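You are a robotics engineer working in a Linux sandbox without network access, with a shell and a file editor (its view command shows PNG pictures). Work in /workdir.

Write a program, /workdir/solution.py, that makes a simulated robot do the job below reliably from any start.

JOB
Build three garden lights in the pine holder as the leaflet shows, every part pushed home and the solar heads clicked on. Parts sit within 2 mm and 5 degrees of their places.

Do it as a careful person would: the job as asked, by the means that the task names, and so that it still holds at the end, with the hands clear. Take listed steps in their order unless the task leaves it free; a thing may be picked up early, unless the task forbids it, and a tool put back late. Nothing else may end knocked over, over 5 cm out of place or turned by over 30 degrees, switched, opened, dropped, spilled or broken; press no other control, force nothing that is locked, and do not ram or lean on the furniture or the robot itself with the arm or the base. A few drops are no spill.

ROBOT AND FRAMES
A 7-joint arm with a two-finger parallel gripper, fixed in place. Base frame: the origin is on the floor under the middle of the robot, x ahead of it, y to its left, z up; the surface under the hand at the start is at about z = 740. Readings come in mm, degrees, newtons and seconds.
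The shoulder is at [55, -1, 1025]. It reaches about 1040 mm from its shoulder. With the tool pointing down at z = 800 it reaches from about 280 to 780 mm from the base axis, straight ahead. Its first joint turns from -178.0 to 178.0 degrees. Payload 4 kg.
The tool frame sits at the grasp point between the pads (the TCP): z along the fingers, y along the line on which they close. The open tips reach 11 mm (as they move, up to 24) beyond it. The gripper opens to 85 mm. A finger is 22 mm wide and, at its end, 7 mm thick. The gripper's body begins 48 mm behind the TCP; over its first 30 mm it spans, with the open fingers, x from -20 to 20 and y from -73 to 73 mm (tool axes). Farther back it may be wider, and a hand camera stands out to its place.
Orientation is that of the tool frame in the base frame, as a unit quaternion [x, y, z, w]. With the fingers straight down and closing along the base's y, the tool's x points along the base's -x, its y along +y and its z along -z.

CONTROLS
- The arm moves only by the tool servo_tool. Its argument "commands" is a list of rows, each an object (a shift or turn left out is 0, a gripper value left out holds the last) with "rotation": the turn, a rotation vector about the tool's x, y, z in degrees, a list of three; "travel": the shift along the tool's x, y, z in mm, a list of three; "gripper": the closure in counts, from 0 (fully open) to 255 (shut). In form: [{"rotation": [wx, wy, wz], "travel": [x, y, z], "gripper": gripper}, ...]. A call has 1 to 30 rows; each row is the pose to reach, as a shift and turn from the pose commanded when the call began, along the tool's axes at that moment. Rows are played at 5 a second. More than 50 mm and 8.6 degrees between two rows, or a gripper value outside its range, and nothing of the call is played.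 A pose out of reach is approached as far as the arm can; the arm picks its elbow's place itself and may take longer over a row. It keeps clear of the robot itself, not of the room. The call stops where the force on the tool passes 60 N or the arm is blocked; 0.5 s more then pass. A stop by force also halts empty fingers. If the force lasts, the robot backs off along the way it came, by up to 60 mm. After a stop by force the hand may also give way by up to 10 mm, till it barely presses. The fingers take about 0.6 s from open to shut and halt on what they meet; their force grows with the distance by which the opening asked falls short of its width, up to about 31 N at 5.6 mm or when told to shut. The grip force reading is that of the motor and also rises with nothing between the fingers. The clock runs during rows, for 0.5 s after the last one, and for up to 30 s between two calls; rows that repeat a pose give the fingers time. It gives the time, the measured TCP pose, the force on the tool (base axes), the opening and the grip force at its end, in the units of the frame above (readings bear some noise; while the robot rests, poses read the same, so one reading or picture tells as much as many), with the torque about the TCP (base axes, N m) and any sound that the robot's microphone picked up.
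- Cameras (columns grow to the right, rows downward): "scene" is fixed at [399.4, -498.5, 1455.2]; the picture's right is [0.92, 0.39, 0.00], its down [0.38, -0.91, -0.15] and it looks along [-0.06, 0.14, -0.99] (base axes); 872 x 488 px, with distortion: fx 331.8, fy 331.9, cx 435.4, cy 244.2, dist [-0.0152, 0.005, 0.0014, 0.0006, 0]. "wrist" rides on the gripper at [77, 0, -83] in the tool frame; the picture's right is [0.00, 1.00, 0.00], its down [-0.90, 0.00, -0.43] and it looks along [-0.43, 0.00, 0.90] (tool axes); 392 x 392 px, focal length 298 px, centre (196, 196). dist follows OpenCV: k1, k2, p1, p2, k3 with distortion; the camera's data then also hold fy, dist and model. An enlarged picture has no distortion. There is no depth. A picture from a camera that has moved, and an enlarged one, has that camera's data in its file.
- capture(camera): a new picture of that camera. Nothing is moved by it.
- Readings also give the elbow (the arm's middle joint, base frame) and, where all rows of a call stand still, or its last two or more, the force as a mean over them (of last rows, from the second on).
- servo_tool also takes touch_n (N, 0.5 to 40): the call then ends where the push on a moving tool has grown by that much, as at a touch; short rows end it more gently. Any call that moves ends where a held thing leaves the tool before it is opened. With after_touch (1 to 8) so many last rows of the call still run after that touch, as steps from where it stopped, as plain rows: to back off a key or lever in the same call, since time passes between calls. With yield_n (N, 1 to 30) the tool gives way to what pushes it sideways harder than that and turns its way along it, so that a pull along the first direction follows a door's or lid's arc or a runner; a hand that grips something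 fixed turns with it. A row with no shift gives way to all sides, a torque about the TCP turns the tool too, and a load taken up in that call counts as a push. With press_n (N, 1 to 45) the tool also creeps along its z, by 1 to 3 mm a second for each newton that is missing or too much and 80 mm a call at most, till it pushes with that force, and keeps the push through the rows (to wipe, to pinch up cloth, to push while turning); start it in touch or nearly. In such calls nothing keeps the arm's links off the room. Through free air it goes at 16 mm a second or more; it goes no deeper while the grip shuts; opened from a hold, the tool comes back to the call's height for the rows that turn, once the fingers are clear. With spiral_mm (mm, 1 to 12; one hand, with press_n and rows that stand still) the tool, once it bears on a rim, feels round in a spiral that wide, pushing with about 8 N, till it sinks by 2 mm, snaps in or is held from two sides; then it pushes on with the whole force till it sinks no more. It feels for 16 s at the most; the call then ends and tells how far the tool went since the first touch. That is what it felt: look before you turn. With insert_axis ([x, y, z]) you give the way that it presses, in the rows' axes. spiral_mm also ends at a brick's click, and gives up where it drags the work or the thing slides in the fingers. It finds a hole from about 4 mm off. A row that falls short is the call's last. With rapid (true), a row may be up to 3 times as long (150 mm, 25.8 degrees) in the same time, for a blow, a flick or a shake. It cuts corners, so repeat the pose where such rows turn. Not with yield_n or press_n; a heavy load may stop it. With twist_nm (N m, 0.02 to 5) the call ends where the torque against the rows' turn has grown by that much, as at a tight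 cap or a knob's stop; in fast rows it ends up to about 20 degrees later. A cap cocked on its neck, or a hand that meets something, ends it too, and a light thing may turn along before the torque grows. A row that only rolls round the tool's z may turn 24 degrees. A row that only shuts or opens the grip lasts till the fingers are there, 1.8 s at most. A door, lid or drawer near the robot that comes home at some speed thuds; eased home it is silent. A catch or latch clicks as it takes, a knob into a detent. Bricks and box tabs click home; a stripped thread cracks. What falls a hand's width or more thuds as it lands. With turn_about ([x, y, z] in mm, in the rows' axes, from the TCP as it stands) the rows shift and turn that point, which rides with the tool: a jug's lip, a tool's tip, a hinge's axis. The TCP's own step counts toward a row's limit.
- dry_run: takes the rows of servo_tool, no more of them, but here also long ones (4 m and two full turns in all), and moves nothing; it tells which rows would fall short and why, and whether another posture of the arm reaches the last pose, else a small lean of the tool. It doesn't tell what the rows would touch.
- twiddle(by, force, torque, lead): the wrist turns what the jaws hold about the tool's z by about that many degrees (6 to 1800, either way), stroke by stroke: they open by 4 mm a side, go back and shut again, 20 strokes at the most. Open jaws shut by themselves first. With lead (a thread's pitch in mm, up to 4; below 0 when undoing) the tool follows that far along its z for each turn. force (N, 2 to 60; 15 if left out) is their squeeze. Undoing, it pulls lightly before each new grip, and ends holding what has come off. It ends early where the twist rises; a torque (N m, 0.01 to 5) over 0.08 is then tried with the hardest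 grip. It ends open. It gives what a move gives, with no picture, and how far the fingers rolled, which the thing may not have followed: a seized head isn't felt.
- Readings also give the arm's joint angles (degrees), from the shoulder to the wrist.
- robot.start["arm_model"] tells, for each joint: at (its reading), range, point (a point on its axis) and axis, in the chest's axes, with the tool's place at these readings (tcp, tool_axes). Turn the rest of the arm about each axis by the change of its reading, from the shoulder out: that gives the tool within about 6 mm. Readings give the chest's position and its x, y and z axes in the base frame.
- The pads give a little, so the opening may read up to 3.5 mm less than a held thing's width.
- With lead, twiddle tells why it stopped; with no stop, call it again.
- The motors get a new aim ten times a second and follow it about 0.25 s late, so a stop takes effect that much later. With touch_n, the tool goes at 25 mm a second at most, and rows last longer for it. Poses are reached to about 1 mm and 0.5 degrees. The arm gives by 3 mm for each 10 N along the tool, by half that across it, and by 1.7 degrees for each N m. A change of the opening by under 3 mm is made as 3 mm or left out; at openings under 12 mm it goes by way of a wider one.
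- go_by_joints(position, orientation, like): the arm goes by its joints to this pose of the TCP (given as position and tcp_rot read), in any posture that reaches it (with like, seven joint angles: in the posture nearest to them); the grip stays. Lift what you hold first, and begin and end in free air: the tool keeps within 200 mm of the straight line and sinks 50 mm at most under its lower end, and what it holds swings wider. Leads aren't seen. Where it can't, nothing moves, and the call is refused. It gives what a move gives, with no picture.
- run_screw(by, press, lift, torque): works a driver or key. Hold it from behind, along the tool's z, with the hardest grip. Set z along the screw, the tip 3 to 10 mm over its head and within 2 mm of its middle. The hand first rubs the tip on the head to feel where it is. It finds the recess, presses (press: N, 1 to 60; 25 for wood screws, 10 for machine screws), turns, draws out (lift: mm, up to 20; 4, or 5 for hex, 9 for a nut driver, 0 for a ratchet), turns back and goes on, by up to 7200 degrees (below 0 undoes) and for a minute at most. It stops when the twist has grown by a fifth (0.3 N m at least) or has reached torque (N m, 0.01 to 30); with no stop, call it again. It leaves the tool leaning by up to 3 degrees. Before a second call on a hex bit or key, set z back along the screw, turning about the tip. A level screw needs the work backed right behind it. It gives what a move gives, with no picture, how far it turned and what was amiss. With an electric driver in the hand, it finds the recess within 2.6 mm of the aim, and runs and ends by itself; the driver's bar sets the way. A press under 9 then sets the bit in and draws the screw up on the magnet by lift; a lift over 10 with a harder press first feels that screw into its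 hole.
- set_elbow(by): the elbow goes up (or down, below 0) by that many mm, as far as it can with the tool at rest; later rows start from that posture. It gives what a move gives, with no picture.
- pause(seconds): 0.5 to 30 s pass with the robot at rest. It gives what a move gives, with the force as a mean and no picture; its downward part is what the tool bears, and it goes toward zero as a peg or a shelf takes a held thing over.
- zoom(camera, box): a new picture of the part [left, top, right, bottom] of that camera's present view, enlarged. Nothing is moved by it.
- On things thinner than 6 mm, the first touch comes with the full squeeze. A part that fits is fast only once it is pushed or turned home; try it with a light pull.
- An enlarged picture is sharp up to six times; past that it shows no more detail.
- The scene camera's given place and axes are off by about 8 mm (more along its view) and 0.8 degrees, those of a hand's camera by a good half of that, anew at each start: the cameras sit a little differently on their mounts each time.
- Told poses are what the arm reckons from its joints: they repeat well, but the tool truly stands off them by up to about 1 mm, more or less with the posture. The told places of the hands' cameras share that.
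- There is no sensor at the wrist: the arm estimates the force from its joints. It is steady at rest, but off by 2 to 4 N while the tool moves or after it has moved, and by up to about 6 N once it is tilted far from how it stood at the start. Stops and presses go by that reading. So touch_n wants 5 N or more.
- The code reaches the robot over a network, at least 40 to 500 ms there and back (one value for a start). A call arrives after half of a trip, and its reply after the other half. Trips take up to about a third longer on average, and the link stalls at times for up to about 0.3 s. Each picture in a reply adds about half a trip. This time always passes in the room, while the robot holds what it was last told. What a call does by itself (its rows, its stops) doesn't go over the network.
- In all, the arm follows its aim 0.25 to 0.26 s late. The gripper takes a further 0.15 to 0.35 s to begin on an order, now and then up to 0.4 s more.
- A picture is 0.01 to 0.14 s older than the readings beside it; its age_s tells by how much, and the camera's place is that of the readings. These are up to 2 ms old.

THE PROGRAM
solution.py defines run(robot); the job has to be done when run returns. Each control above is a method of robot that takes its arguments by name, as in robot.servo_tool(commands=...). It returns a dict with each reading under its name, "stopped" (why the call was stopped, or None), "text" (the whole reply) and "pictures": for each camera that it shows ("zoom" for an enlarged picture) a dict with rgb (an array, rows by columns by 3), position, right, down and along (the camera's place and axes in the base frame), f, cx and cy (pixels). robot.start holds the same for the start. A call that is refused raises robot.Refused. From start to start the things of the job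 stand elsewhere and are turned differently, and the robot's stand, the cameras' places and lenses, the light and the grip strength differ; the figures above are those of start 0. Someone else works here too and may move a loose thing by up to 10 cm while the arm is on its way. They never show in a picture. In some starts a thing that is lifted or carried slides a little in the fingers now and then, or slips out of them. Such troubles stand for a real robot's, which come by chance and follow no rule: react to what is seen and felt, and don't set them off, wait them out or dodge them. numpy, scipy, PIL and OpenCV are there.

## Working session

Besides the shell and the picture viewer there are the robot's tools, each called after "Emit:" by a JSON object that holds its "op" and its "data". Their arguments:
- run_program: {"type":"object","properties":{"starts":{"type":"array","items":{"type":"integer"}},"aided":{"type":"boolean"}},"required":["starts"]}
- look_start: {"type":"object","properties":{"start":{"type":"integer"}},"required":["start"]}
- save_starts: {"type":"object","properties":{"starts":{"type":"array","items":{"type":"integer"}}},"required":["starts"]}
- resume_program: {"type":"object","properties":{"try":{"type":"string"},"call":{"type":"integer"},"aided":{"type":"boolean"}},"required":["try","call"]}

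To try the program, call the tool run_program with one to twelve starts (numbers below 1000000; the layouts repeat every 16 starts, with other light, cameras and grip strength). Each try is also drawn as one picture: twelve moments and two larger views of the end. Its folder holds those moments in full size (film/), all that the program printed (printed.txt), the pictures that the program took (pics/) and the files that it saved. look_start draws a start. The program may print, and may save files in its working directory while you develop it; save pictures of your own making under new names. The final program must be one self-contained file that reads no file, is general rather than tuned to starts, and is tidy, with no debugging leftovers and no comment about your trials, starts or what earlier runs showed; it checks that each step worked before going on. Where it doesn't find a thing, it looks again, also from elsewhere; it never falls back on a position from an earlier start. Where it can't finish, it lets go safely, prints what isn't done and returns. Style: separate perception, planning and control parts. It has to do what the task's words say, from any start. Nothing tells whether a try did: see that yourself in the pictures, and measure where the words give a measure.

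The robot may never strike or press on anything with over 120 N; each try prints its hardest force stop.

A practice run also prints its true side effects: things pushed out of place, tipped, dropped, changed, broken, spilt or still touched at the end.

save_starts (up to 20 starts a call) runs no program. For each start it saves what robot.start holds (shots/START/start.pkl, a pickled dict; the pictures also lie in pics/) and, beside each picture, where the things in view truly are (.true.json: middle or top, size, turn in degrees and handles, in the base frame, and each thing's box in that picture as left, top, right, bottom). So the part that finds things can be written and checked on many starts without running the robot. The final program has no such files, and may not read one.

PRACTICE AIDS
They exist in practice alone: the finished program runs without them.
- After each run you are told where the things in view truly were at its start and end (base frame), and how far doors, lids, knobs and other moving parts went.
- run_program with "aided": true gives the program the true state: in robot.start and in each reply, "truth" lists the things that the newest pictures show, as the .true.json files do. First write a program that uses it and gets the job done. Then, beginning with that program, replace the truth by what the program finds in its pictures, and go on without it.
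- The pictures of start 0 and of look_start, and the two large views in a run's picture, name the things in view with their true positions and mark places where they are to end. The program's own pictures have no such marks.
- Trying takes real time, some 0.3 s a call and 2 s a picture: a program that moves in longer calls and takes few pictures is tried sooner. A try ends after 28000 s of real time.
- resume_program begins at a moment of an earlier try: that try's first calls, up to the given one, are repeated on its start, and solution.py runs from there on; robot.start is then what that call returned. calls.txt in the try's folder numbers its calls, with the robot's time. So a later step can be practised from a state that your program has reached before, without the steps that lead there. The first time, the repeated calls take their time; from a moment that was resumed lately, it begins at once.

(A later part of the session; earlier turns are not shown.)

```bash
cd /workdir/dev; cat src/e_job.py
```

```text
# ======================================================================================
# The job
# ======================================================================================

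class Builder:
    """Works through the leaflet: each kind of part goes onto all lights before the next."""
    LOOKOUTS = ((540, 30), (560, 40), (430, 15))     # distance from the shoulder, lean
    LOOKOUT_HEIGHT = 1170.0
    GAP = 9.0               # between a held part and what it goes on, while lining up
    HOME = 1.0              # a part that stands no higher than this over its seat is home
    PUSHES = (30, 36, 42)
    TRIES = 20              # for each part, the looks after setbacks counted in

    def __init__(self, robot):
        self.robot = robot
        self.kinematics = Kinematics(robot.start)
        self.arm = Arm(robot, self.kinematics)
        self.eyes = Eyes(robot, self.arm)
        self.bench = self.planner = self.bearings = None
        self.held = None

    # ---- Moving about ----

    def lookout(self, direction, distance, lean):
        """A pose to look down from. Towards the mast the arm stretches, to keep its elbow low."""
        direction = min(direction, MAST_BEARING - 15)
        stretch = 2 * max(direction - 30, 0)
        place = self.kinematics.shoulder * LEVEL + (distance + stretch) * heading(direction)
        return Pose(place + self.LOOKOUT_HEIGHT * UP, tool_axes(direction, lean - stretch / 10))

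    def direction_of(self, place):
        return bearing(place - self.kinematics.shoulder)

    def travel(self, goal, opening=None):
        """Go to a pose by a clear route. The fingers narrow before it and widen after it."""
        if opening is not None and opening < self.arm.opening - 3:
            self.arm.set_opening(opening)
        obstacles = self.planner.obstacles() if self.planner else Obstacles([MAST_HEAD], [])
        body = Body(self.kinematics, self.arm.opening, self.held)
        for _ in range(4):
            route = plan_route(self.arm.joints, goal, body, obstacles)
            if route is None:
                raise Setback("there is no clear way")
            if self.arm.take(route):
                break
        else:
            raise Setback("the wrist does not turn as planned")
        if opening is not None and opening > self.arm.opening + 3:
            self.arm.set_opening(opening)

    def rise(self, height):
        if not self.arm.follow([self.kinematics.drawn_in(self.arm.commanded.moved(height * UP))],
                               step=20):
            raise Setback("the arm could not rise")

    # ---- Looking round ----

    def sweep(self, distance, lean):
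        """Stop at lookouts all along the table and give the view from each."""
        directions = np.linspace(self.bearings[0] + 12, self.bearings[1] - 12, 5)
        if self.direction_of(self.arm.pose.p) > directions[2]:
            directions = directions[::-1]
        for direction in directions:
            self.travel(self.lookout(direction, distance, lean), FULL_OPENING)
            yield self.eyes.wide()

    def find_bench(self):
        """Find the table and the holder, and calibrate the hand camera on the holder."""
        shoulder = self.kinematics.shoulder
        scene = self.robot.capture(camera="scene")["pictures"]["scene"]
        self.bearings = table_bearings(View(scene), shoulder)
        if self.bearings is None:
            self.bearings = bearing(scene["position"] - shoulder) + np.array([-60, 60])
        ready = self.lookout(min(self.direction_of(self.arm.pose.p), 40), 480, 15)
        self.arm.take([self.kinematics.nearest_joints(ready)])
        views = []
        for distance, lean in self.LOOKOUTS:
            views += self.sweep(distance, lean)
            holes = find_holder(views)
            if holes is not None:
                break
        else:
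            raise Setback("the holder was not found")
        pictures = [view.picture for view in views]
        for yaw, lean in ((-90, 0), (0, 25), (90, 0)):
            axes = tool_axes(bearing(holes[1] - shoulder) + yaw, lean)
            self.travel(Pose(holes[1] - axes @ CAMERA.apply(280 * UP), axes))
            pictures.append(self.eyes.wide().picture)
        calibration = calibrate(pictures, holes)
        if calibration is None:
            raise Setback("the holder's holes were not seen well enough")
        self.eyes.mount, holes = calibration
        self.bench = Bench(holes)
        self.bench.map_out([View(view.picture, self.eyes.mount) for view in views], shoulder)
        self.planner = Planner(self.kinematics, self.bench)

    def survey(self, manner):
        """Find all loose parts afresh, from further lookouts while some are missing."""
        self.travel(self.lookout(self.direction_of(self.arm.pose.p), *self.LOOKOUTS[0]))
        self.bench.loose = []
        for distance, lean in self.LOOKOUTS:
            views, doubtful = [], []
            for view in self.sweep(distance, lean):
                views.append(view)
                doubtful += self.eyes.scan(self.bench, view, manner)
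            self.eyes.puzzle_out(self.bench, doubtful)
            if not self.bench.lacking(self.bench.parts):
                return
            self.bench.map_out(views, self.kinematics.shoulder)

    def look_round(self, place):
        """Find the loose parts near a place afresh, and all of them if one is then missing."""
        self.travel(self.lookout(self.direction_of(place), *self.LOOKOUTS[0]), FULL_OPENING)
        self.bench.loose = [part for part in self.bench.loose
                            if norm((part.middle - place)[:2]) > 150]
        self.eyes.puzzle_out(self.bench, self.eyes.scan(self.bench, self.eyes.wide(), TOPPLED))
        if self.bench.lacking(self.bench.parts):
            self.survey(TOPPLED)

    # ---- Taking a part ----

    def push_clear(self, light):
        """Push a part for a light out of a corner in which it cannot be gripped."""
        stroke = self.planner.next_stroke(light)
        if stroke is not None:
            self.travel(self.planner.over(stroke[0]), 0)
            self.arm.feel_along(stroke)
            self.rise(self.planner.HOVER)

    def approach(self, light):
        """Go over the part that is to be taken next, and give the grasp as seen from there."""
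        for _ in range(4):
            grasp = self.planner.next_grasp(light)
            if grasp is None:
                self.push_clear(light)
                raise Setback(f"no {light.needs.name} could be gripped")
            self.travel(self.planner.over(grasp.pose), grasp.opening)
            self.bench.forget(grasp.part)
            part = self.eyes.locate(grasp.part)
            if part is None or norm(part.waist - grasp.part.waist) > 3:
                part = self.eyes.find_near(self.bench, grasp.part)
            if part is None:
                self.bench.missed.append(grasp)
                break
            self.bench.note(part)
            if norm(part.waist - grasp.part.waist) < 3 and part.axis @ grasp.part.axis > 0.99:
                pose = pose_with(grasp.held, part, grasp.pose.R[:, 1])
                return replace(grasp, pose=pose, part=part)
        raise Setback(f"the {grasp.part.shape.name} is not where it was")

    def fetch(self, light):
        """Take a part for a light and lift it."""
        grasp = self.approach(light)
        shape = grasp.part.shape
        self.bench.missed.append(grasp)
        self.arm.follow([grasp.pose.moved(45 * UP)])
        self.arm.align(grasp.pose.moved(40 * UP), within=1.5)
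        if not self.arm.lower(40, 5):
            raise Setback(f"the fingers met something beside the {shape.name}")
        self.arm.align(grasp.pose, within=0.9)
        seen = self.eyes.locate(grasp.part)
        if seen is None or norm(seen.waist - grasp.part.waist) > 4.5:
            raise Setback(f"the {shape.name} is not between the fingers")
        held = grasp.part.carried_by(self.arm.pose.inverse())
        self.arm.set_opening(0)
        if abs(self.arm.opening - held.width) > 6:
            self.arm.set_opening(grasp.opening)
            raise Setback(f"the fingers did not close on the {shape.name}")
        self.held = held
        self.bench.missed.pop()
        self.bench.forget(grasp.part)
        self.rise(self.planner.HOVER)

    def is_holding(self):
        return self.held is not None and self.arm.opening > 8

    def check_hold(self):
        if not self.is_holding():
            raise Setback(f"the {self.held.shape.name} is not in the fingers")

    def look_at_held(self):
        """Measure how the part sits in the fingers now. Gives the view if it was made out."""
        self.check_hold()
        seen, view = self.eyes.in_hand(self.held)
        self.held = seen or self.held
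        return view if seen else None

    # ---- Fitting a part ----

    def squaring_yaw(self, view):
        """A yaw at which the stripes of the held head run across the holder, as in the leaflet."""
        upright = pose_for(self.held, Part(HEAD, ORIGIN.p, UP), 0)
        return self.bench.yaw + 90 - bearing(upright.R @ stripe_direction(view, self.held))

    def choose_seating(self, light):
        """How to set the held part on a light."""
        view = self.look_at_held()
        if self.held.shape is HEAD and view is not None:
            yaw = self.squaring_yaw(view)
            return self.planner.seating(self.held, light, (yaw, yaw + 180))
        return self.planner.seating(self.held, light)

    def insert(self, light, yaw):
        """Line the held part up over a light and lower it. Tells whether it has gone in."""
        seat = light.seat()
        shape = seat.shape
        start = seat.moved((shape.overlap + self.GAP) * UP)
        self.travel(pose_for(self.held, start.moved(12 * UP), yaw))
        for nudge in [0 * X] * 2 + [heading(yaw + 60 * i) for i in (0, 3, 1, 4, 2, 5)]:
            view = self.look_at_held()
            if view is None:
                break
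            if shape is HEAD:
                yaw += np.clip(wrap(self.squaring_yaw(view) - yaw, 180), -15, 15)
            self.arm.align(pose_for(self.held, start.moved(shape.play * nudge), yaw),
                           within=min(shape.play / 3, 0.9))
            line, rest = self.arm.pose.p, self.arm.force[2]
            home = self.planner.seating_pose(self.held, light, yaw).p[2]
            self.arm.lower(line[2] - home - 0.6 * shape.tight, 2.0)
            if self.arm.pose.p[2] - home < shape.caught:
                if shape.tight:
                    self.arm.press(line, home - 2, 26, rest)
                return True
            self.rise(line[2] - self.arm.commanded.p[2])
        return False

    def let_go(self):
        self.arm.set_opening(self.held.shape.free_opening)
        self.held = None
        self.rise(self.planner.HOVER)

    def lay_over(self, light):
        """Lay the held part on the table so that it can be taken in a better way."""
        hold = self.planner.lay_overs(self.held.shape, light)(self.held)
        if hold.cost == np.inf:
            raise Setback(f"there is no place to lay the {self.held.shape.name} down")
        self.travel(self.planner.over(hold.pose))
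        self.look_at_held()
        pose = pose_for(self.held, hold.part, yaw_of(hold.pose))
        self.arm.follow([self.planner.over(pose, 60)])
        if not self.arm.feel_along([pose.moved(12 * UP)]):
            self.bench.unclear.append(hold.part.middle)
            self.rise(self.planner.HOVER)
            raise Setback(f"something lies where the {self.held.shape.name} was to be laid")
        self.arm.lower(12, 1.5)
        self.bench.note(hold.part)
        self.let_go()

    def fingertips_on(self, light):
        """The next part of a light as if held under the fingertips, and the yaw to push it at."""
        opening, height = light.needs.shoulder
        tips = Part(light.needs, (tip_reach(opening) + height) * UP, -UP)
        return tips, yaw_of(self.planner.seating(tips, light).pose)

    def push_home(self, light, part, force):
        """Push a part down on its light with the fingertips. Tells how proud it then feels."""
        tips, yaw = self.fingertips_on(light)
        touching = pose_for(tips, replace(part, axis=UP), yaw)
        home = pose_for(tips, light.seat(), yaw).p[2]
        self.bench.note(part)
        self.travel(touching.moved(45 * UP), part.shape.shoulder[0])
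        self.bench.forget(part)
        self.arm.follow([touching.moved(20 * UP)])
        self.arm.align(touching.moved(self.GAP * UP), within=0.9)
        line, rest = self.arm.pose.p, self.arm.force[2]
        self.arm.lower(self.GAP + 3, 1.5)
        self.arm.press(line, home - 3, force, rest)
        proud = self.arm.pose.p[2] - home
        self.rise(self.planner.HOVER - 15)
        self.arm.set_opening(FULL_OPENING)
        return proud

    def finish(self, light, part):
        """See that the part on a light is home, pushing it if need be, and enter it as done."""
        seat, felt = light.seat(), np.inf
        shape = seat.shape
        for force in self.PUSHES + (None,):
            if part is None:
                raise Setback(f"the {shape.name} is not on the light")
            seen = part.foot[2] - seat.foot[2]
            clicked = shape is not HEAD or self.arm.snapped or force is None
            if min(seen, felt) < (self.HOME if shape.tight else 4) and clicked:
                sight = part.waist - self.arm.pose.apply(CAMERA.p)
                part = part.moved(-seen * sight / min(sight[2], -0.7 * norm(sight)))
                light.parts.append(seat if shape is SPIKE else part)
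                return
            if force is not None:
                felt = self.push_home(light, part, force if shape.tight else force / 3)
                part = self.eyes.on_light(light)
        raise Setback(f"the {shape.name} does not go home")

    def inspect(self, light):
        """Look at a light from close by for the part that it needs next."""
        tips, yaw = self.fingertips_on(light)
        lift = light.needs.overlap + 60
        self.travel(pose_for(tips, light.seat(), yaw).moved(lift * UP), FULL_OPENING)
        return self.eyes.on_light(light)

    def add_part(self, light):
        """Fetch a part and fit it on a light, or lay it where it can be taken better."""
        if self.held is None:
            self.fetch(light)
        seating = self.choose_seating(light)
        self.arm.snapped = False
        if seating.cost == np.inf:
            self.lay_over(light)
        elif self.insert(light, yaw_of(seating.pose)):
            self.let_go()
            self.finish(light, self.eyes.on_light(light))
        else:
            self.lay_over(light)
            if light.parts:
                light.parts.pop()
                self.finish(light, self.inspect(light))

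    # ---- The whole job ----

    def advance(self):
        if self.bench is None:
            self.find_bench()
            self.survey(LAID_OUT)
        else:
            self.add_part(self.planner.next_light())

    def recover(self):
        """After a setback, see what the hand holds, what is on a light by it and how things lie."""
        self.arm.settle()
        if self.bench is None or self.is_holding():
            return
        self.held, place = None, self.arm.pose.p
        self.rise(np.clip(1100 - place[2], 1, self.planner.HOVER))
        for light in self.bench.lights:
            if light.needs is not None and norm((place - light.hole)[:2]) < 45:
                part = self.inspect(light)
                if part is not None:
                    return self.finish(light, part)
        self.look_round(place)

    def withdraw(self):
        """Put down whatever is still held and take the hand clear of the work."""
        self.arm.settle()
        if self.is_holding():
            self.lay_over(self.planner.next_light())
        self.travel(self.lookout(self.direction_of(self.arm.pose.p), *self.LOOKOUTS[-1]),
                    FULL_OPENING)

    def undone(self):
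        """A line for each part that is not on its light yet."""
        counts = [len(light.parts) for light in self.bench.lights] if self.bench else [0] * 3
        return [f"the {shape.name} of light {number}"
                for number, count in enumerate(counts, 1) for shape in STEPS[count:]]

    def attempt(self, step):
        """Take a step. Tells whether it worked."""
        try:
            step()
        except Setback as setback:
            print(f"Setback: {setback}.")
            return False
        return True

    def build(self):
        tries, worked = Counter(), True
        while self.undone() and tries[len(self.undone())] < self.TRIES:
            tries[len(self.undone())] += 1
            worked = self.attempt(self.advance if worked else self.recover)
        if not any(self.attempt(self.withdraw) for _ in range(3)):
            print("Not done: the hand is not clear of the work.")
        undone = ", ".join(self.undone())
        print(f"Not done: {undone}." if undone else "The lights are built.")


def run(robot):
    Builder(robot).build()
```

```bash
cd /workdir/dev; cat src/a_geometry.py
```

```text
"""Build three solar garden lights in the pine holder, step by step as the leaflet shows.

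Lengths are in mm, angles in degrees and forces in newtons. Places are in the base frame
unless a name or a docstring says otherwise.
"""
from collections import Counter
from copy import copy
from dataclasses import dataclass, replace
from functools import lru_cache
from itertools import combinations, product
from math import acos, atan2, cos, degrees, hypot, radians, sin, sqrt

import cv2
import numpy as np
from numpy.linalg import norm
from scipy import ndimage
from scipy.optimize import least_squares
from scipy.spatial.transform import Rotation

# ======================================================================================
# Geometry: frames, the parts and the hand
# ======================================================================================

X, Y, UP = np.eye(3)
LEVEL = X + Y
TABLE_Z = 740.0
HOLDER_SIZE = (290.0, 60.0, 75.0)
BRACKETS_SIZE = (340.0, 30.0, 25.0)
HOLDER_TOP = TABLE_Z + HOLDER_SIZE[2]
HOLE_PITCH = 110.0
BOARD_HEIGHT = 12.0
DISH_BLOCK_HEIGHT = 22.0
CRADLE_HEIGHT = 33.0
LEAFLET_WIDTH, LEAFLET_HEIGHT, LEAFLET_LEAN = 420.0, 297.0, 27.0
FULL_OPENING = 85.3
PAD_HALF_WIDTH = 11.0


def unit(vector):
    return vector / np.maximum(norm(vector, axis=-1, keepdims=True), 1e-12)


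def wrap(angle, period=360.0):
    return (angle + period / 2) % period - period / 2


def heading(angle):
    return np.array([cos(radians(angle)), sin(radians(angle)), 0.0])


def bearing(vector):
    return degrees(atan2(vector[1], vector[0]))


def angle_between(a, b):
    return degrees(atan2(norm(np.cross(a, b)), a @ b))


def rot_z(angle):
    c, s = cos(radians(angle)), sin(radians(angle))
    return np.array([[c, -s, 0.0], [s, c, 0.0], [0.0, 0.0, 1.0]])


def rot_y(angle):
    c, s = cos(radians(angle)), sin(radians(angle))
    return np.array([[c, 0.0, s], [0.0, 1.0, 0.0], [-s, 0.0, c]])


def rotation(vector):
    return cv2.Rodrigues(np.radians(np.asarray(vector, float)))[0]


def rotation_vector(matrix):
    return Rotation.from_matrix(matrix).as_rotvec(degrees=True)


def frame_along(axis):
    """An orthonormal frame whose z is the axis and whose y is level."""
    y = np.cross(UP, axis)
    y = unit(y) if norm(y) > 1e-6 else Y
    return np.column_stack([np.cross(y, axis), y, axis])


def tool_axes(yaw, lean=0.0):
    """Fingers down with the camera's side towards yaw, then leant that way by lean."""
    return rot_z(yaw) @ np.diag([1.0, -1.0, -1.0]) @ rot_y(lean)


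@dataclass(frozen=True, eq=False)
class Pose:
    p: np.ndarray
    R: np.ndarray

    def moved(self, shift):
        return Pose(self.p + shift, self.R)

    def apply(self, points):
        return points @ self.R.T + self.p

    def inverse(self):
        return Pose(-self.p @ self.R, self.R.T)

    def step_to(self, other):
        """The shift and the turn to another pose, along this pose's axes."""
        return (other.p - self.p) @ self.R, rotation_vector(self.R.T @ other.R)

    def towards(self, other, share):
        shift, turn = self.step_to(other)
        return Pose(self.apply(share * shift), self.R @ rotation(share * turn))


ORIGIN = Pose(np.zeros(3), np.eye(3))


def subdivide(poses, distance, angle):
    """The path through the poses in steps no longer than given, without its first pose."""
    path = []
    for a, b in zip(poses, poses[1:]):
        shift, turn = a.step_to(b)
        count = int(max(norm(shift) / distance, norm(turn) / angle)) + 1
        path += [a.towards(b, (i + 1) / count) for i in range(count)]
    return path


@dataclass(frozen=True, eq=False)
class Shape:
    """A round part. Heights run up from its foot as it stands in the finished light.

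    An edge's contrast is 1 if it is brighter outside, -1 if inside and 0 if either may be.
    """
    name: str
    profile: tuple          # (radius, height, contrast or None for an edge too faint to use)
    rims: tuple = ()        # (radius, height, contrast) of circles on the end faces
    clear: bool = False
    lifted: bool = False    # in the air, a clear part also shows the rims of its far end
    finned: float = -np.inf     # up to this height it is a cross of flat fins
    slack: float = 0.4      # how far its true outline may lie off that of the profile
    dark: tuple = (0, 1)    # the least and the most of it that looks dark
    rests: tuple = ()       # the tilts at which it rests on a level surface
    reversible: bool = False
    grips: tuple = (0,)     # heights at which it can be gripped; it is fitted by the first
    shoulder: tuple = ()    # (opening, height) at which the fingertips can push it down
    seat: float = 0.0       # height of the foot over the holder's top, when home
    buried: float = 0.0     # the height up to which it cannot be made out, when home
    play: float = 2.7       # how far off its line it still finds its way in
    overlap: float = 0.0    # travel from meeting the part beneath to home
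    caught: float = 0.0     # the stretch of that travel in which it can no longer miss
    tight: float = 0.0      # the last stretch, which needs a push

    @property
    def length(self):
        return self.profile[-1][1]

    @property
    def radius(self):
        return max(point[0] for point in self.profile)

    @property
    def width(self):
        return 2 * self.radius

    @property
    def free_opening(self):
        """The opening at which the fingers pass the part."""
        return self.width + 17


def dome(radius, height, sign):
    """The profile of a dark half ball, upwards; it bulges up if sign is 1, down if -1."""
    angles = sorted(sign * radians(angle) for angle in (0, 20, 40, 60, 80, 89))
    return tuple((radius * cos(a), height + radius * sin(a), 1) for a in angles)


HOLE = Shape("hole", ((8.3, -1, None), (8.3, 0, None)), rims=((8.3, 0, 1),), slack=0.8)
SPIKE = Shape(
    "ground spike",
    ((0.5, 0, 1), (8, 32, 0), (8, 68, 0), (11.4, 68, 0), (11.4, 73, 0), (9, 73, 0))
    + dome(9, 86, 1),
    finned=68, slack=0.8, dark=(0.5, 1), rests=(84.5, 101),
    grips=(70, 84), shoulder=(0, 95), seat=-68, buried=68, play=5, overlap=68, caught=30)
STEM = Shape(
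    "steel stem", ((10, 0, None), (10.4, 0.4, 0), (10.4, 99.4, 0), (10, 100, None)),
    rims=((9.45, 0, 1), (9.45, 100, 1)), rests=(0, 90), reversible=True,
    grips=(84, 50, 95), shoulder=(14, 100), seat=5, overlap=22, caught=17, tight=10)
REFLECTOR = Shape(
    "reflector base",
    dome(9, 9, -1) + ((9, 22, 1), (11, 22, 1), (23.9, 31.8, 1), (23.9, 43, 1), (19.6, 43, 1),
                      (19.6, 52.8, 1), (15, 52.8, 0), (1.2, 74, 0)),
    rims=((15, 52.8, 0),), dark=(0.2, 1), rests=(0, 59.5, 90, 114), grips=(37.5, 9),
    shoulder=(41, 43), seat=83, buried=22, overlap=22, caught=17, tight=10)
LENS = Shape(
    "ribbed lens", ((22.8, 0, 0), (22.8, 10, 0), (26, 38, 0), (26, 43.7, 0), (25, 45, None)),
    rims=((23.15, 45, 0), (26, 43.7, 0), (19.95, 0, 0), (22.85, 0, 0)),
    clear=True, dark=(0, 0.2), rests=(0, 84.5, 180), grips=(39, 6), shoulder=(42, 45), seat=126,
    play=1.35, overlap=31, caught=7.5, tight=5)
HEAD = Shape(
    "solar head", ((29.1, 0, 0), (29.15, 17.3, 0), (27.6, 20, 0)),
    rims=((24.6, 20, 1), (26.6, 0, 0)), rests=(0, 90, 180), grips=(11,),
    shoulder=(20, 20), seat=165, play=1.35, overlap=6, caught=3.2, tight=1.2)
STEPS = (SPIKE, STEM, REFLECTOR, LENS, HEAD)


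@dataclass(frozen=True, eq=False)
class Part:
    shape: Shape
    foot: np.ndarray
    axis: np.ndarray
    grip: int = 0           # which of the shape's grips is meant

    def at(self, height):
        return self.foot + height * self.axis

    @property
    def middle(self):
        return self.at(self.shape.length / 2)

    @property
    def top(self):
        return self.at(self.shape.length)

    @property
    def waist(self):
        """The point of the axis at which it is gripped."""
        return self.at(self.shape.grips[self.grip])

    @property
    def width(self):
        """Its diameter at the waist."""
        radii, heights, _ = zip(*self.shape.profile)
        return 2 * np.interp(self.shape.grips[self.grip], heights, radii)

    @property
    def tilt(self):
        return angle_between(self.axis, UP)

    @property
    def is_lying(self):
        return 45 < self.tilt < 135

    @property
    def is_propped(self):
        """Whether it can only keep its tilt by leaning on something."""
        return all(abs(self.tilt - tilt) > 3 for tilt in self.shape.rests + (90,))

    @property
    def lowest(self):
        return min(self.at(h)[2] - r * hypot(*self.axis[:2]) for r, h, _ in self.shape.profile)

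    def is_at(self, other):
        return norm(self.middle - other.middle) < 20

    def by_each_grip(self):
        """The part as it stands or, if it has toppled, once for each place to grip it at."""
        if self.tilt < 4:
            return [replace(self, grip=0)]
        ends = [self] + [Part(self.shape, self.top, -self.axis)] * self.shape.reversible
        return [replace(end, grip=grip) for end in ends for grip in range(len(self.shape.grips))]

    def moved(self, shift):
        return replace(self, foot=self.foot + shift)

    def turned(self, vector):
        """The part after a turn about its waist."""
        return self.moved(-self.waist).carried_by(Pose(self.waist, rotation(vector)))

    def carried_by(self, pose):
        return replace(self, foot=pose.apply(self.foot), axis=pose.R @ self.axis)

    def rings(self, count):
        """Points round each circle of the profile, as an array [circle, point, xyz]."""
        spokes = np.array([heading(360 * i / count) for i in range(count)])
        spokes = spokes @ frame_along(self.axis).T
        return np.array([self.at(h) + r * spokes for r, h, _ in self.shape.profile])

    def skin(self, count):
        """Points on those circles and halfway between them."""
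        rings = self.rings(count)
        return np.concatenate([rings, (rings[1:] + rings[:-1]) / 2]).reshape(-1, 3)


def resting(shape, tilt, yaw, level):
    """A part at rest on a level, with its middle over the origin."""
    axis = rot_z(yaw) @ rot_y(tilt) @ UP
    part = Part(shape, -axis * shape.length / 2, axis)
    return part.moved((level - part.lowest) * UP)


@dataclass(frozen=True, eq=False)
class Box:
    pose: Pose
    half: np.ndarray

    def corners(self):
        return self.pose.apply(np.array(list(product((-1, 1), repeat=3))) * self.half)

    @property
    def top(self):
        return self.pose.p[2] + self.half[2]

    def margin(self, point):
        """How far inside the sides of a standing box a point lies."""
        return (self.half - np.abs((point - self.pose.p) @ self.pose.R))[:2].min()


MAST_BEARING = 100.0        # turned further than this, the upper arm nears the robot's own mast
MAST_HEAD = Box(Pose(np.array([14.0, 180.0, 1537.0]), rot_y(-35)), np.array([52.0, 88.0, 64.0]))
CAMERA = Pose(np.array([76.9, 0.0, -83.0]), rot_y(-25.48) @ rot_z(90))     # in the tool frame


def tip_reach(opening):
    """How far the fingertips stand beyond the TCP at an opening."""
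    return min(24.0, sqrt(57.15 ** 2 - (opening / 2 - 5) ** 2) - 32.3)


@lru_cache(maxsize=None)
def hand_spheres(opening):
    """Rows of x, y, z, radius in the tool frame that cover the hand up to the wrist."""
    gap, tip = opening / 2, tip_reach(opening)
    side = [(x, gap + share * thickness, tip - back, 0)
            for back, thickness in ((0, 7), (13, 9), (26, 12), (38, 15))
            for x in (-PAD_HALF_WIDTH, 0, PAD_HALF_WIDTH) for share in (0, 1)]
    for x in (-7, 7):
        side += [(x, gap + 17, tip - 50, 13), (x, gap / 2 + 38, tip / 2 - 52, 13),
                 (x, 54 + gap / 7, -62, 14), (x, 28, -60, 14)]
    side += [(0, 22, -88, 30), (52, 6, -108, 14), (70, 10, -98, 16), (86, 10, -90, 16),
             (-44, 8, -90, 15), (-44, 8, -108, 15), (54, 12, -160, 20), (54, 32, -160, 20)]
    middle = [(0, 0, -72, 24)] + [(0, 0, -z, 40) for z in range(100, 200, 25)]
    middle += [(0, 0, -z, 48) for z in range(205, 320, 35)]
    return np.array(side + [(x, -y, z, r) for x, y, z, r in side] + middle, float)
```

```bash
cd /workdir/dev; sed -n 1,420p src/b_perception.py
```

```text
# ======================================================================================
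# Perception: pictures, outlines, calibration and finding things
# ======================================================================================

CAMERA_AXES = ("right", "down", "along")
WOOD_TINT = -0.58           # wood is less blue than the table by at least this


class View:
    """A picture with its camera. mount is the camera's shift and turn off its told place."""

    def __init__(self, picture, mount=np.zeros(6)):
        self.picture = picture
        self.rgb = picture["rgb"]
        axes = np.column_stack([picture[name] for name in CAMERA_AXES])
        left, _, right = np.linalg.svd(axes)
        told = Pose(np.array(picture["position"], float), left @ right)
        self.pose = Pose(told.apply(mount[:3]), told.R @ rotation(mount[3:]))
        self.focal = picture["f"]
        self.centre = np.array([picture["cx"], picture["cy"]]) - 0.5
        self.size = np.array(self.rgb.shape[1::-1])

    def project(self, points):
        local = (points - self.pose.p) @ self.pose.R
        return local[..., :2] / np.maximum(local[..., 2:], 5.0) * self.focal + self.centre

    def scale(self, points):
        """Pixels per millimetre at the points."""
        return self.focal / np.maximum((points - self.pose.p) @ self.pose.R[:, 2], 5.0)

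    def on_level(self, pixels, z):
        rays = (pixels - self.centre) / self.focal @ self.pose.R[:, :2].T + self.pose.R[:, 2]
        return self.pose.p + rays * (z - self.pose.p[2]) / np.minimum(rays[..., 2:], -0.02)

    def shows(self, pixels, margin=0.0):
        return np.all((pixels >= margin) & (pixels <= self.size - 1 - margin), axis=-1)

    def lookup(self, image, pixels):
        index = np.clip(np.rint(pixels).astype(int), 0, self.size - 1)
        return image[index[..., 1], index[..., 0]]

    def cover(self, lumps, grow=0):
        """The pixels that the convex hulls of some point sets cover."""
        mask = np.zeros(self.rgb.shape[:2], np.uint8)
        for points in lumps:
            hull = cv2.convexHull(np.rint(self.project(points)).astype(np.int32))
            cv2.fillConvexPoly(mask, hull, 1)
        return grown(mask, grow)


def blueness_of(rgb):
    return np.log((rgb[..., 2] + 6) / (rgb[..., 0] + 6))


def disc(radius):
    return cv2.getStructuringElement(cv2.MORPH_ELLIPSE, (2 * int(radius) + 1,) * 2)


def grown(mask, radius):
    return cv2.dilate(mask.astype(np.uint8), disc(radius)) > 0


def shrunk(mask, radius):
    return ~grown(~mask, radius)


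def pixels_of(mask):
    return np.argwhere(mask)[:, ::-1].astype(float)


def blobs(mask, least):
    """The pixels of each connected patch that has at least so many."""
    count, labels, stats, _ = cv2.connectedComponentsWithStats(mask.astype(np.uint8))
    return [pixels_of(labels == i) for i in range(1, count) if stats[i, cv2.CC_STAT_AREA] >= least]


def part_lumps(part):
    rings = part.rings(20)
    return list(np.concatenate([rings[:-1], rings[1:]], axis=1))


def finger_lumps(pose, opening):
    gap, tip = opening / 2, tip_reach(opening)
    sections = ((12, gap, gap + 8, tip), (13, gap, gap + 20, tip - 38),
                (20, gap, gap + 32, tip - 42), (20, 12, 72, -55))
    lumps = []
    for side in (-1, 1):
        rings = [[(sx * x, side * y, z) for sx in (-1, 1) for y in (inner, outer)]
                 for x, inner, outer, z in sections]
        lumps += [pose.apply(np.array(a + b)) for a, b in zip(rings, rings[1:])]
    return lumps


# ---- Fitting a part's outline to a picture --------------------------------------------

@dataclass(frozen=True, eq=False)
class Outline:
    points: np.ndarray      # on the part's visible edges
    normals: np.ndarray     # outwards, square to the edge and to the line of sight
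    contrast: np.ndarray

    def select(self, keep):
        return Outline(self.points[keep], self.normals[keep], self.contrast[keep])

    def in_picture(self, view):
        pixels = view.project(self.points)
        along = np.cross(self.normals, unit(self.points - view.pose.p))
        along = unit(view.project(self.points + 0.1 * along) - pixels)
        across = view.project(self.points + 0.1 * self.normals) - pixels
        return pixels, unit(across - along * np.sum(across * along, axis=1, keepdims=True))


def edge_samples(shape, eye_radius, eye_height, spacing=2.5):
    """Rows of radius, height, angle, radial and upward run (0 on circles), contrast, is-rim."""
    corners = np.array([(0, shape.profile[0][1])] + [point[:2] for point in shape.profile]
                       + [(0, shape.length)], float)
    runs = np.diff(corners, axis=0)
    sideways = runs[:, 1] * eye_radius
    ahead = -runs[:, 1] * corners[:-1, 0] - runs[:, 0] * (eye_height - corners[:-1, 1])

    def circle(radius, share=1.0):
        return np.linspace(0, 2 * np.pi, int(share * max(40, 2 * np.pi * radius / spacing)), False)

    rows = []
    for i, (radius, height, contrast) in enumerate(shape.profile):
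        if contrast is None:
            continue
        fin = height < shape.finned
        if runs[i, 0] * runs[i + 1, 1] > runs[i, 1] * runs[i + 1, 0] and not fin:
            angles = circle(radius)
            facing = np.outer(np.cos(angles), sideways[i:i + 2]) + ahead[i:i + 2]
            rows += [(radius, height, a, 0, 0, contrast, 0) for a in angles[facing.prod(1) < 0]]
        if abs(ahead[i + 1]) < abs(sideways[i + 1]) or fin:
            angle = acos(0.0 if fin else -ahead[i + 1] / sideways[i + 1])
            spoke = np.array([cos(angle), sin(angle), 0.0])
            sight = unit(radius * spoke + (-eye_radius, 0, height - eye_height))
            run = runs[i + 1, 0] * spoke + runs[i + 1, 1] * UP
            count = int(sqrt(max(run @ run - (run @ sight) ** 2, 0.0)) / spacing) + 1
            rows += [(*(corners[i + 1] + (k + 0.5) / count * runs[i + 1]), side * angle,
                      *runs[i + 1], contrast, 0) for k in range(count) for side in (-1, 1)]
    for radius, height, contrast in shape.rims:
        face_on = min(1.0, 1.5 * abs(eye_height - height) / hypot(eye_radius, eye_height - height))
        rows += [(radius, height, a, 0, 0, contrast, 1) for a in circle(radius, face_on)]
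    return np.array(rows, float)


def outline(part, eye):
    """The silhouette of a part and the rims that are seen from the eye."""
    shape, offset = part.shape, eye - part.foot
    eye_height = offset @ part.axis
    across = unit(np.cross(part.axis, offset + 1e-3 * X))
    frame = np.column_stack([np.cross(across, part.axis), across, part.axis])
    eye = offset @ frame
    radius, height, angle, run, rise, contrast, is_rim = edge_samples(shape, eye[0], eye_height).T
    spokes = np.column_stack([np.cos(angle), np.sin(angle), np.zeros_like(angle)])
    points = spokes * radius[:, None] + np.outer(height, UP)
    tangents = np.where(rise[:, None] > 0, spokes * run[:, None] + np.outer(rise, UP),
                        np.cross(UP, spokes))
    sight = unit(points - eye)
    normals = unit(np.cross(tangents, sight))
    normals *= np.where(np.sum(normals * spokes, axis=1) < 0, -1, 1)[:, None]

    depths = np.arange(-60.5, 61, 1.5)
    probes = points[:, None] + depths[:, None] * sight[:, None]
    radii, heights = np.array([point[:2] for point in shape.profile], float).T
    girth = np.minimum(*(np.interp(probes[..., 2] + slack, heights, radii, 0, 0)
                         for slack in (-0.2, 0.2)))
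    inside = (norm(probes[..., :2], axis=2) < girth - 0.3) & (probes[..., 2] > shape.finned)
    far_end = (2 * height > shape.length) != (2 * eye_height > shape.length)
    hidden = far_end & (not shape.lifted) if shape.clear else inside[:, depths < 0].any(axis=1)
    seen = np.where(is_rim > 0, ~hidden, ~inside.any(axis=1))
    return Outline(points @ frame.T + part.foot, normals @ frame.T, contrast).select(seen)


def edge_strength(slopes, contrast):
    """How well colour slopes [..., rgb] across an edge suit its expected contrast."""
    return np.where(contrast == 0, np.sqrt(np.mean(slopes ** 2, axis=-1)),
                    contrast * slopes.mean(axis=-1))


@dataclass(frozen=True, eq=False)
class Match:
    part: Part
    quality: float          # how well its outline lies on edges of the picture, 0 to 1
    points: int = 0         # how many points of the outline this rests on


AT_REST = (5, 5, 0.3, 0.3, 0.3, 6)
ASLANT = (5, 5, 2, 6, 6, 6)
IN_GRIP = (0.5, 0.3, 0.5, 0.3, 1, 0.3)


class Matcher:
    """Fits outlines to one picture. Hidden pixels and points under a height are left out.

    A reach is how far to search along x, y and z. A freedom is how far a part is likely to
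    be shifted along and turned about them.
    """
    FAINT = 0.12            # the weakest slope that counts, in root grey levels per mm
    LEAST_POINTS = 16
    COARSE, FINE = 2.5, 0.8

    def __init__(self, view, near, hidden=None, above=-np.inf):
        self.view, self.hidden, self.above = view, hidden, above
        self.scale = float(view.scale(near))
        rgb = view.rgb.astype(np.float32)
        self.colours = cv2.GaussianBlur(rgb, (0, 0), max(0.7, 0.2 * self.scale))
        self.slopes = {}
        for step in (self.COARSE, self.FINE):
            tones = cv2.GaussianBlur(np.sqrt(rgb + 4), (0, 0), max(0.8, 0.5 * step * self.scale))
            self.slopes[step] = np.stack(np.gradient(tones * self.scale, axis=(1, 0)), axis=2)

    def visible(self, part):
        """The edges in view and the number of points that they are to be judged by."""
        edges = outline(part, self.view.pose.p)
        edges = edges.select(edges.points[:, 2] > self.above)
        pixels = self.view.project(edges.points)
        keep = self.view.shows(pixels, 3)
        if self.hidden is not None:
            keep &= ~self.view.lookup(self.hidden, pixels)
        return edges.select(keep), max(keep.sum(), 0.6 * len(keep), self.LEAST_POINTS)

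    def search(self, part, reach, step, drag=0.0):
        """The best match on a grid of shifts, each millimetre of which counts drag against it."""
        edges, count = self.visible(part)
        if len(edges.points) < self.LEAST_POINTS:
            return Match(part, 0.0)
        share = len(edges.points) / count
        edges = edges.select(slice(None, None, 3 if step == self.COARSE else 1))
        counts = (np.array(reach) / step).astype(int)
        shifts = step * (np.indices(2 * counts + 1).reshape(3, -1).T - counts)
        pixels = self.view.project(edges.points + shifts[:, None])
        slopes = self.view.lookup(self.slopes[step], pixels)
        u, v = edges.in_picture(self.view)[1].astype(np.float32).T[..., None]
        square = edge_strength(slopes[:, :, 0] * u + slopes[:, :, 1] * v, edges.contrast)
        askew = np.abs(slopes[:, :, 1] * u - slopes[:, :, 0] * v).mean(axis=-1)
        votes = np.maximum(square - 1.5 * askew, 0) / (np.abs(square) + self.FAINT / 2)
        scores = share * np.mean(votes * self.view.shows(pixels), axis=1)
        best = np.argmax(scores - drag * norm(shifts, axis=1))
        return Match(part.moved(shifts[best]), float(scores[best]), count)

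    def offsets(self, edges, window):
        """How far outside each outline point its edge lies in the picture, and how sure it is."""
        pixels, across = edges.in_picture(self.view)
        reach = max(2.5, window * self.scale)
        steps = np.arange(-int(2 * reach) - 2, int(2 * reach) + 3) / 2
        grid = (pixels[:, None] + steps[:, None] * across[:, None]).astype(np.float32)
        colours = cv2.remap(self.colours, grid, None, cv2.INTER_CUBIC,
                            borderMode=cv2.BORDER_REPLICATE)
        level = 2 * np.sqrt(colours.mean(axis=(1, 2), keepdims=True) + 4)
        slopes = (colours[:, 2:] - colours[:, :-2]) * self.scale / level
        strength = edge_strength(slopes, edges.contrast[:, None])
        before, middle, after = strength[:, :-2], strength[:, 1:-1], strength[:, 2:]
        peaks = np.where((middle >= before) & (middle > after), np.maximum(middle, 0), 0)
        steps = steps[2:-2]
        best = np.arange(len(pixels)), (np.sqrt(peaks) * np.exp(-(steps / reach) ** 2)).argmax(1)
        bend = np.minimum(before[best] - 2 * middle[best] + after[best], -1e-9)
        found = steps[best[1]] + np.clip(0.25 * (before[best] - after[best]) / bend, -0.5, 0.5)
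        per_mm = np.sum((self.view.project(edges.points + edges.normals) - pixels) * across, 1)
        return found / per_mm, np.clip(peaks[best] / self.FAINT - 0.5, 0, 1)

    def refine(self, part, freedom):
        """Draw the outline onto the edges next to it."""
        stiffness, total = (0.6 / np.array(freedom)) ** 2, np.zeros(6)
        for window in (2.0, 1.5, 1.0, 1.0, 0.7, 0.7):
            edges, _ = self.visible(part)
            if len(edges.points) < self.LEAST_POINTS:
                return Match(part, 0.0)
            offsets, sureness = self.offsets(edges, window)
            levers = np.radians(np.cross(edges.points - part.waist, edges.normals))
            effect = np.hstack([edges.normals, levers])
            step, spread = np.zeros(6), max(0.3 * window, part.shape.slack)
            for _ in range(3):
                weights = sureness / (1 + ((offsets - effect @ step) / spread) ** 2)
                step = np.linalg.solve((effect.T * weights) @ effect + np.diag(stiffness),
                                       (effect.T * weights) @ offsets - stiffness * total)
            total += step
            part = part.turned(step[3:]).moved(step[:3])
        return self.search(part, (0, 0, 0), self.FINE)

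    def fits(self, guesses, reach, freedom, count=2):
        """Search from every guess, coarsely and then finely, and refine so many; the best first."""
        def best(matches, count):
            return sorted(matches, key=lambda match: -match.quality * sqrt(match.points))[:count]

        if max(reach) > 6:
            rough = best((self.search(guess, reach, self.COARSE) for guess in guesses), count + 2)
            guesses, reach = [match.part for match in rough], np.minimum(reach, 3.5)
        close = best((self.search(guess, reach, self.FINE) for guess in guesses), count)
        return best((self.refine(match.part, freedom) for match in close), count)

    def follow_slide(self, held):
        """The best fit of a held part (tool frame). Slides are rare, and long ones the rarest."""
        def slide(match):
            return hypot(norm(match.part.waist - held.waist),
                         angle_between(match.part.axis, held.axis))

        def score(match):
            return match.quality - 0.025 * min(slide(match), 2) - 0.0003 * slide(match) ** 2

        guesses = [self.search(held.turned(turn * Y), (10, 0, 10), self.FINE, drag=0.005)
                   for turn in np.arange(-24, 25, 1.5)]
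        guesses = [held] + [match.part for match in sorted(guesses, key=score)[-6:]]
        return max((self.refine(guess, IN_GRIP) for guess in guesses), key=score)

    def colour_bonus(self, part, table_blueness):
        """What the colours add to a match's quality.

        A part must look as dark or as clear as it should. A toppled one has faint edges, but it
        fills its outline with a colour that is neither the table's nor that of wood.
        """
        light = self.colours.mean(axis=2)
        free = np.ones(light.shape, bool) if self.hidden is None else ~self.hidden
        cover = self.view.cover(part_lumps(part))
        inside = cover & free
        around = grown(cover, 9 * self.scale) & ~grown(cover, 2 * self.scale) & free
        if not (inside.any() and around.any()):
            return -1.0
        shade = light / np.percentile(light[free], 70)
        dark = (shade < 0.55) | (shade > 1.35) & (part.shape.clear and not part.is_lying)
        panel_down = part.shape is HEAD and part.tilt > 135
        least, most = (0, 0.2) if panel_down else part.shape.dark
        if not least <= dark[inside].mean() <= most:
            return -1.0
        if not (part.is_lying or panel_down):
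            return 0.0
        tint = blueness_of(cv2.GaussianBlur(self.colours, (0, 0), 1.5)) - table_blueness
        other = (WOOD_TINT < tint) & (tint < -0.1) | (shade < 0.4)
        return 0.3 * (other[inside].mean() - 2 * other[around].mean() - 0.5)


def stripe_direction(view, head):
    """The direction of the stripes on a solar head's panel."""
    tones = cv2.GaussianBlur(np.sqrt(view.rgb.mean(axis=2, dtype=np.float32)), (0, 0),
                             0.25 * float(view.scale(head.top)))
    grid = np.stack(np.meshgrid(np.arange(-14, 15), np.arange(-17, 17, 0.4), 0), axis=-1)[:, :, 0]
    frame = frame_along(head.axis)

    def sharpness(angle):
        pixels = view.project(head.top + grid @ (frame @ rot_z(angle)).T).astype(np.float32)
        ridges = np.diff(cv2.remap(tones, pixels, None, cv2.INTER_LINEAR), 2, axis=0)
        return np.sum(np.tanh(ridges / 0.2).mean(axis=1) ** 2)

    angles = np.arange(0, 180, 0.5)
    scores = ndimage.gaussian_filter1d([sharpness(angle) for angle in angles], 1.5, mode="wrap")
    return frame @ heading(angles[scores.argmax()])


# ---- Colours and furniture ------------------------------------------------------------

class Colours:
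    """Sorts the pixels of a wide picture into blue table, wood and other things on the table."""

    def __init__(self, view):
        rgb = cv2.GaussianBlur(view.rgb.astype(np.float32), (0, 0), 1.0)
        blueness, light = blueness_of(rgb), rgb.mean(axis=2) + 6
        lit = light > 0.6 * np.median(light)
        bluish = lit & (blueness >= np.percentile(blueness[lit], 88))
        for _ in range(3):
            self.table_blueness = np.median(blueness[bluish])
            tint = blueness - self.table_blueness
            bluish = lit & (np.abs(tint) < 0.1)
        self.light = light / np.median(light[bluish])
        self.table = (np.abs(tint) < 0.11) & (self.light > 0.4)
        self.wood = (tint < WOOD_TINT) & (self.light > 0.33)
        hull = np.zeros(light.shape, np.uint8)
        patches = blobs(shrunk(self.table, 2), 0.004 * light.size)
        if patches:
            cv2.fillConvexPoly(hull, cv2.convexHull(np.vstack(patches).astype(np.int32)), 1)
        self.within = hull > 0
        self.other = self.within & ~self.table & ~self.wood
        self.glassy = self.table & (light > 1.02 * ndimage.median_filter(light, 9))


def table_bearings(view, shoulder):
    """The bearings from the shoulder between which the blue table lies, or None."""
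    patches = blobs(shrunk(Colours(view).table, 2), 1500)
    if not patches:
        return None
    points = view.on_level(np.vstack(patches), TABLE_Z) - shoulder
    points = points[norm(points[:, :2], axis=1) < 900]
    if len(points) < 500:
        return None
    return np.percentile(np.degrees(np.arctan2(points[:, 1], points[:, 0])), [0.5, 99.5])


def holes_in(view):
    """The places of dark round holes in wood, taken to be at the holder's height."""
    colours = Colours(view)
    around = cv2.morphologyEx(colours.light, cv2.MORPH_CLOSE, disc(16))
    in_wood = cv2.blur(colours.wood.astype(np.float32), (35, 35)) > 0.3
    holes = []
    for pixels in blobs((colours.light < 0.55 * around) & in_wood, 25):
        place = view.on_level(pixels.mean(axis=0), HOLDER_TOP)
        if 80 < len(pixels) / view.scale(place) ** 2 < 400:
            match = Matcher(view, place).refine(Part(HOLE, place, UP), (10, 10) + (0.01,) * 4)
            if match.quality > 0.7:
                holes.append(match.part.foot)
    return holes


def find_holder(views):
    """The three holes of the holder, evenly spaced on a line, or None."""
    places = [hole for view in views for hole in holes_in(view)]
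    rows = [(abs(norm(a - b) - 2 * HOLE_PITCH) + norm((a + b) / 2 - middle), (a, middle, b))
            for a, b in combinations(places, 2) for middle in places]
    error, row = min(rows, key=lambda entry: entry[0], default=(np.inf, None))
    return np.array(row) if error < 10 else None


def standing_box(middle, yaw, size):
    return Box(Pose(np.array([*middle[:2], TABLE_Z + size[2] / 2]), rot_z(yaw)), np.array(size) / 2)


def find_leaflet(views, shoulder):
    """The standing leaflet as boxes for its sheet and its prop, found by its foot line."""
    border = []
    for view in views:
        colours = Colours(view)
```

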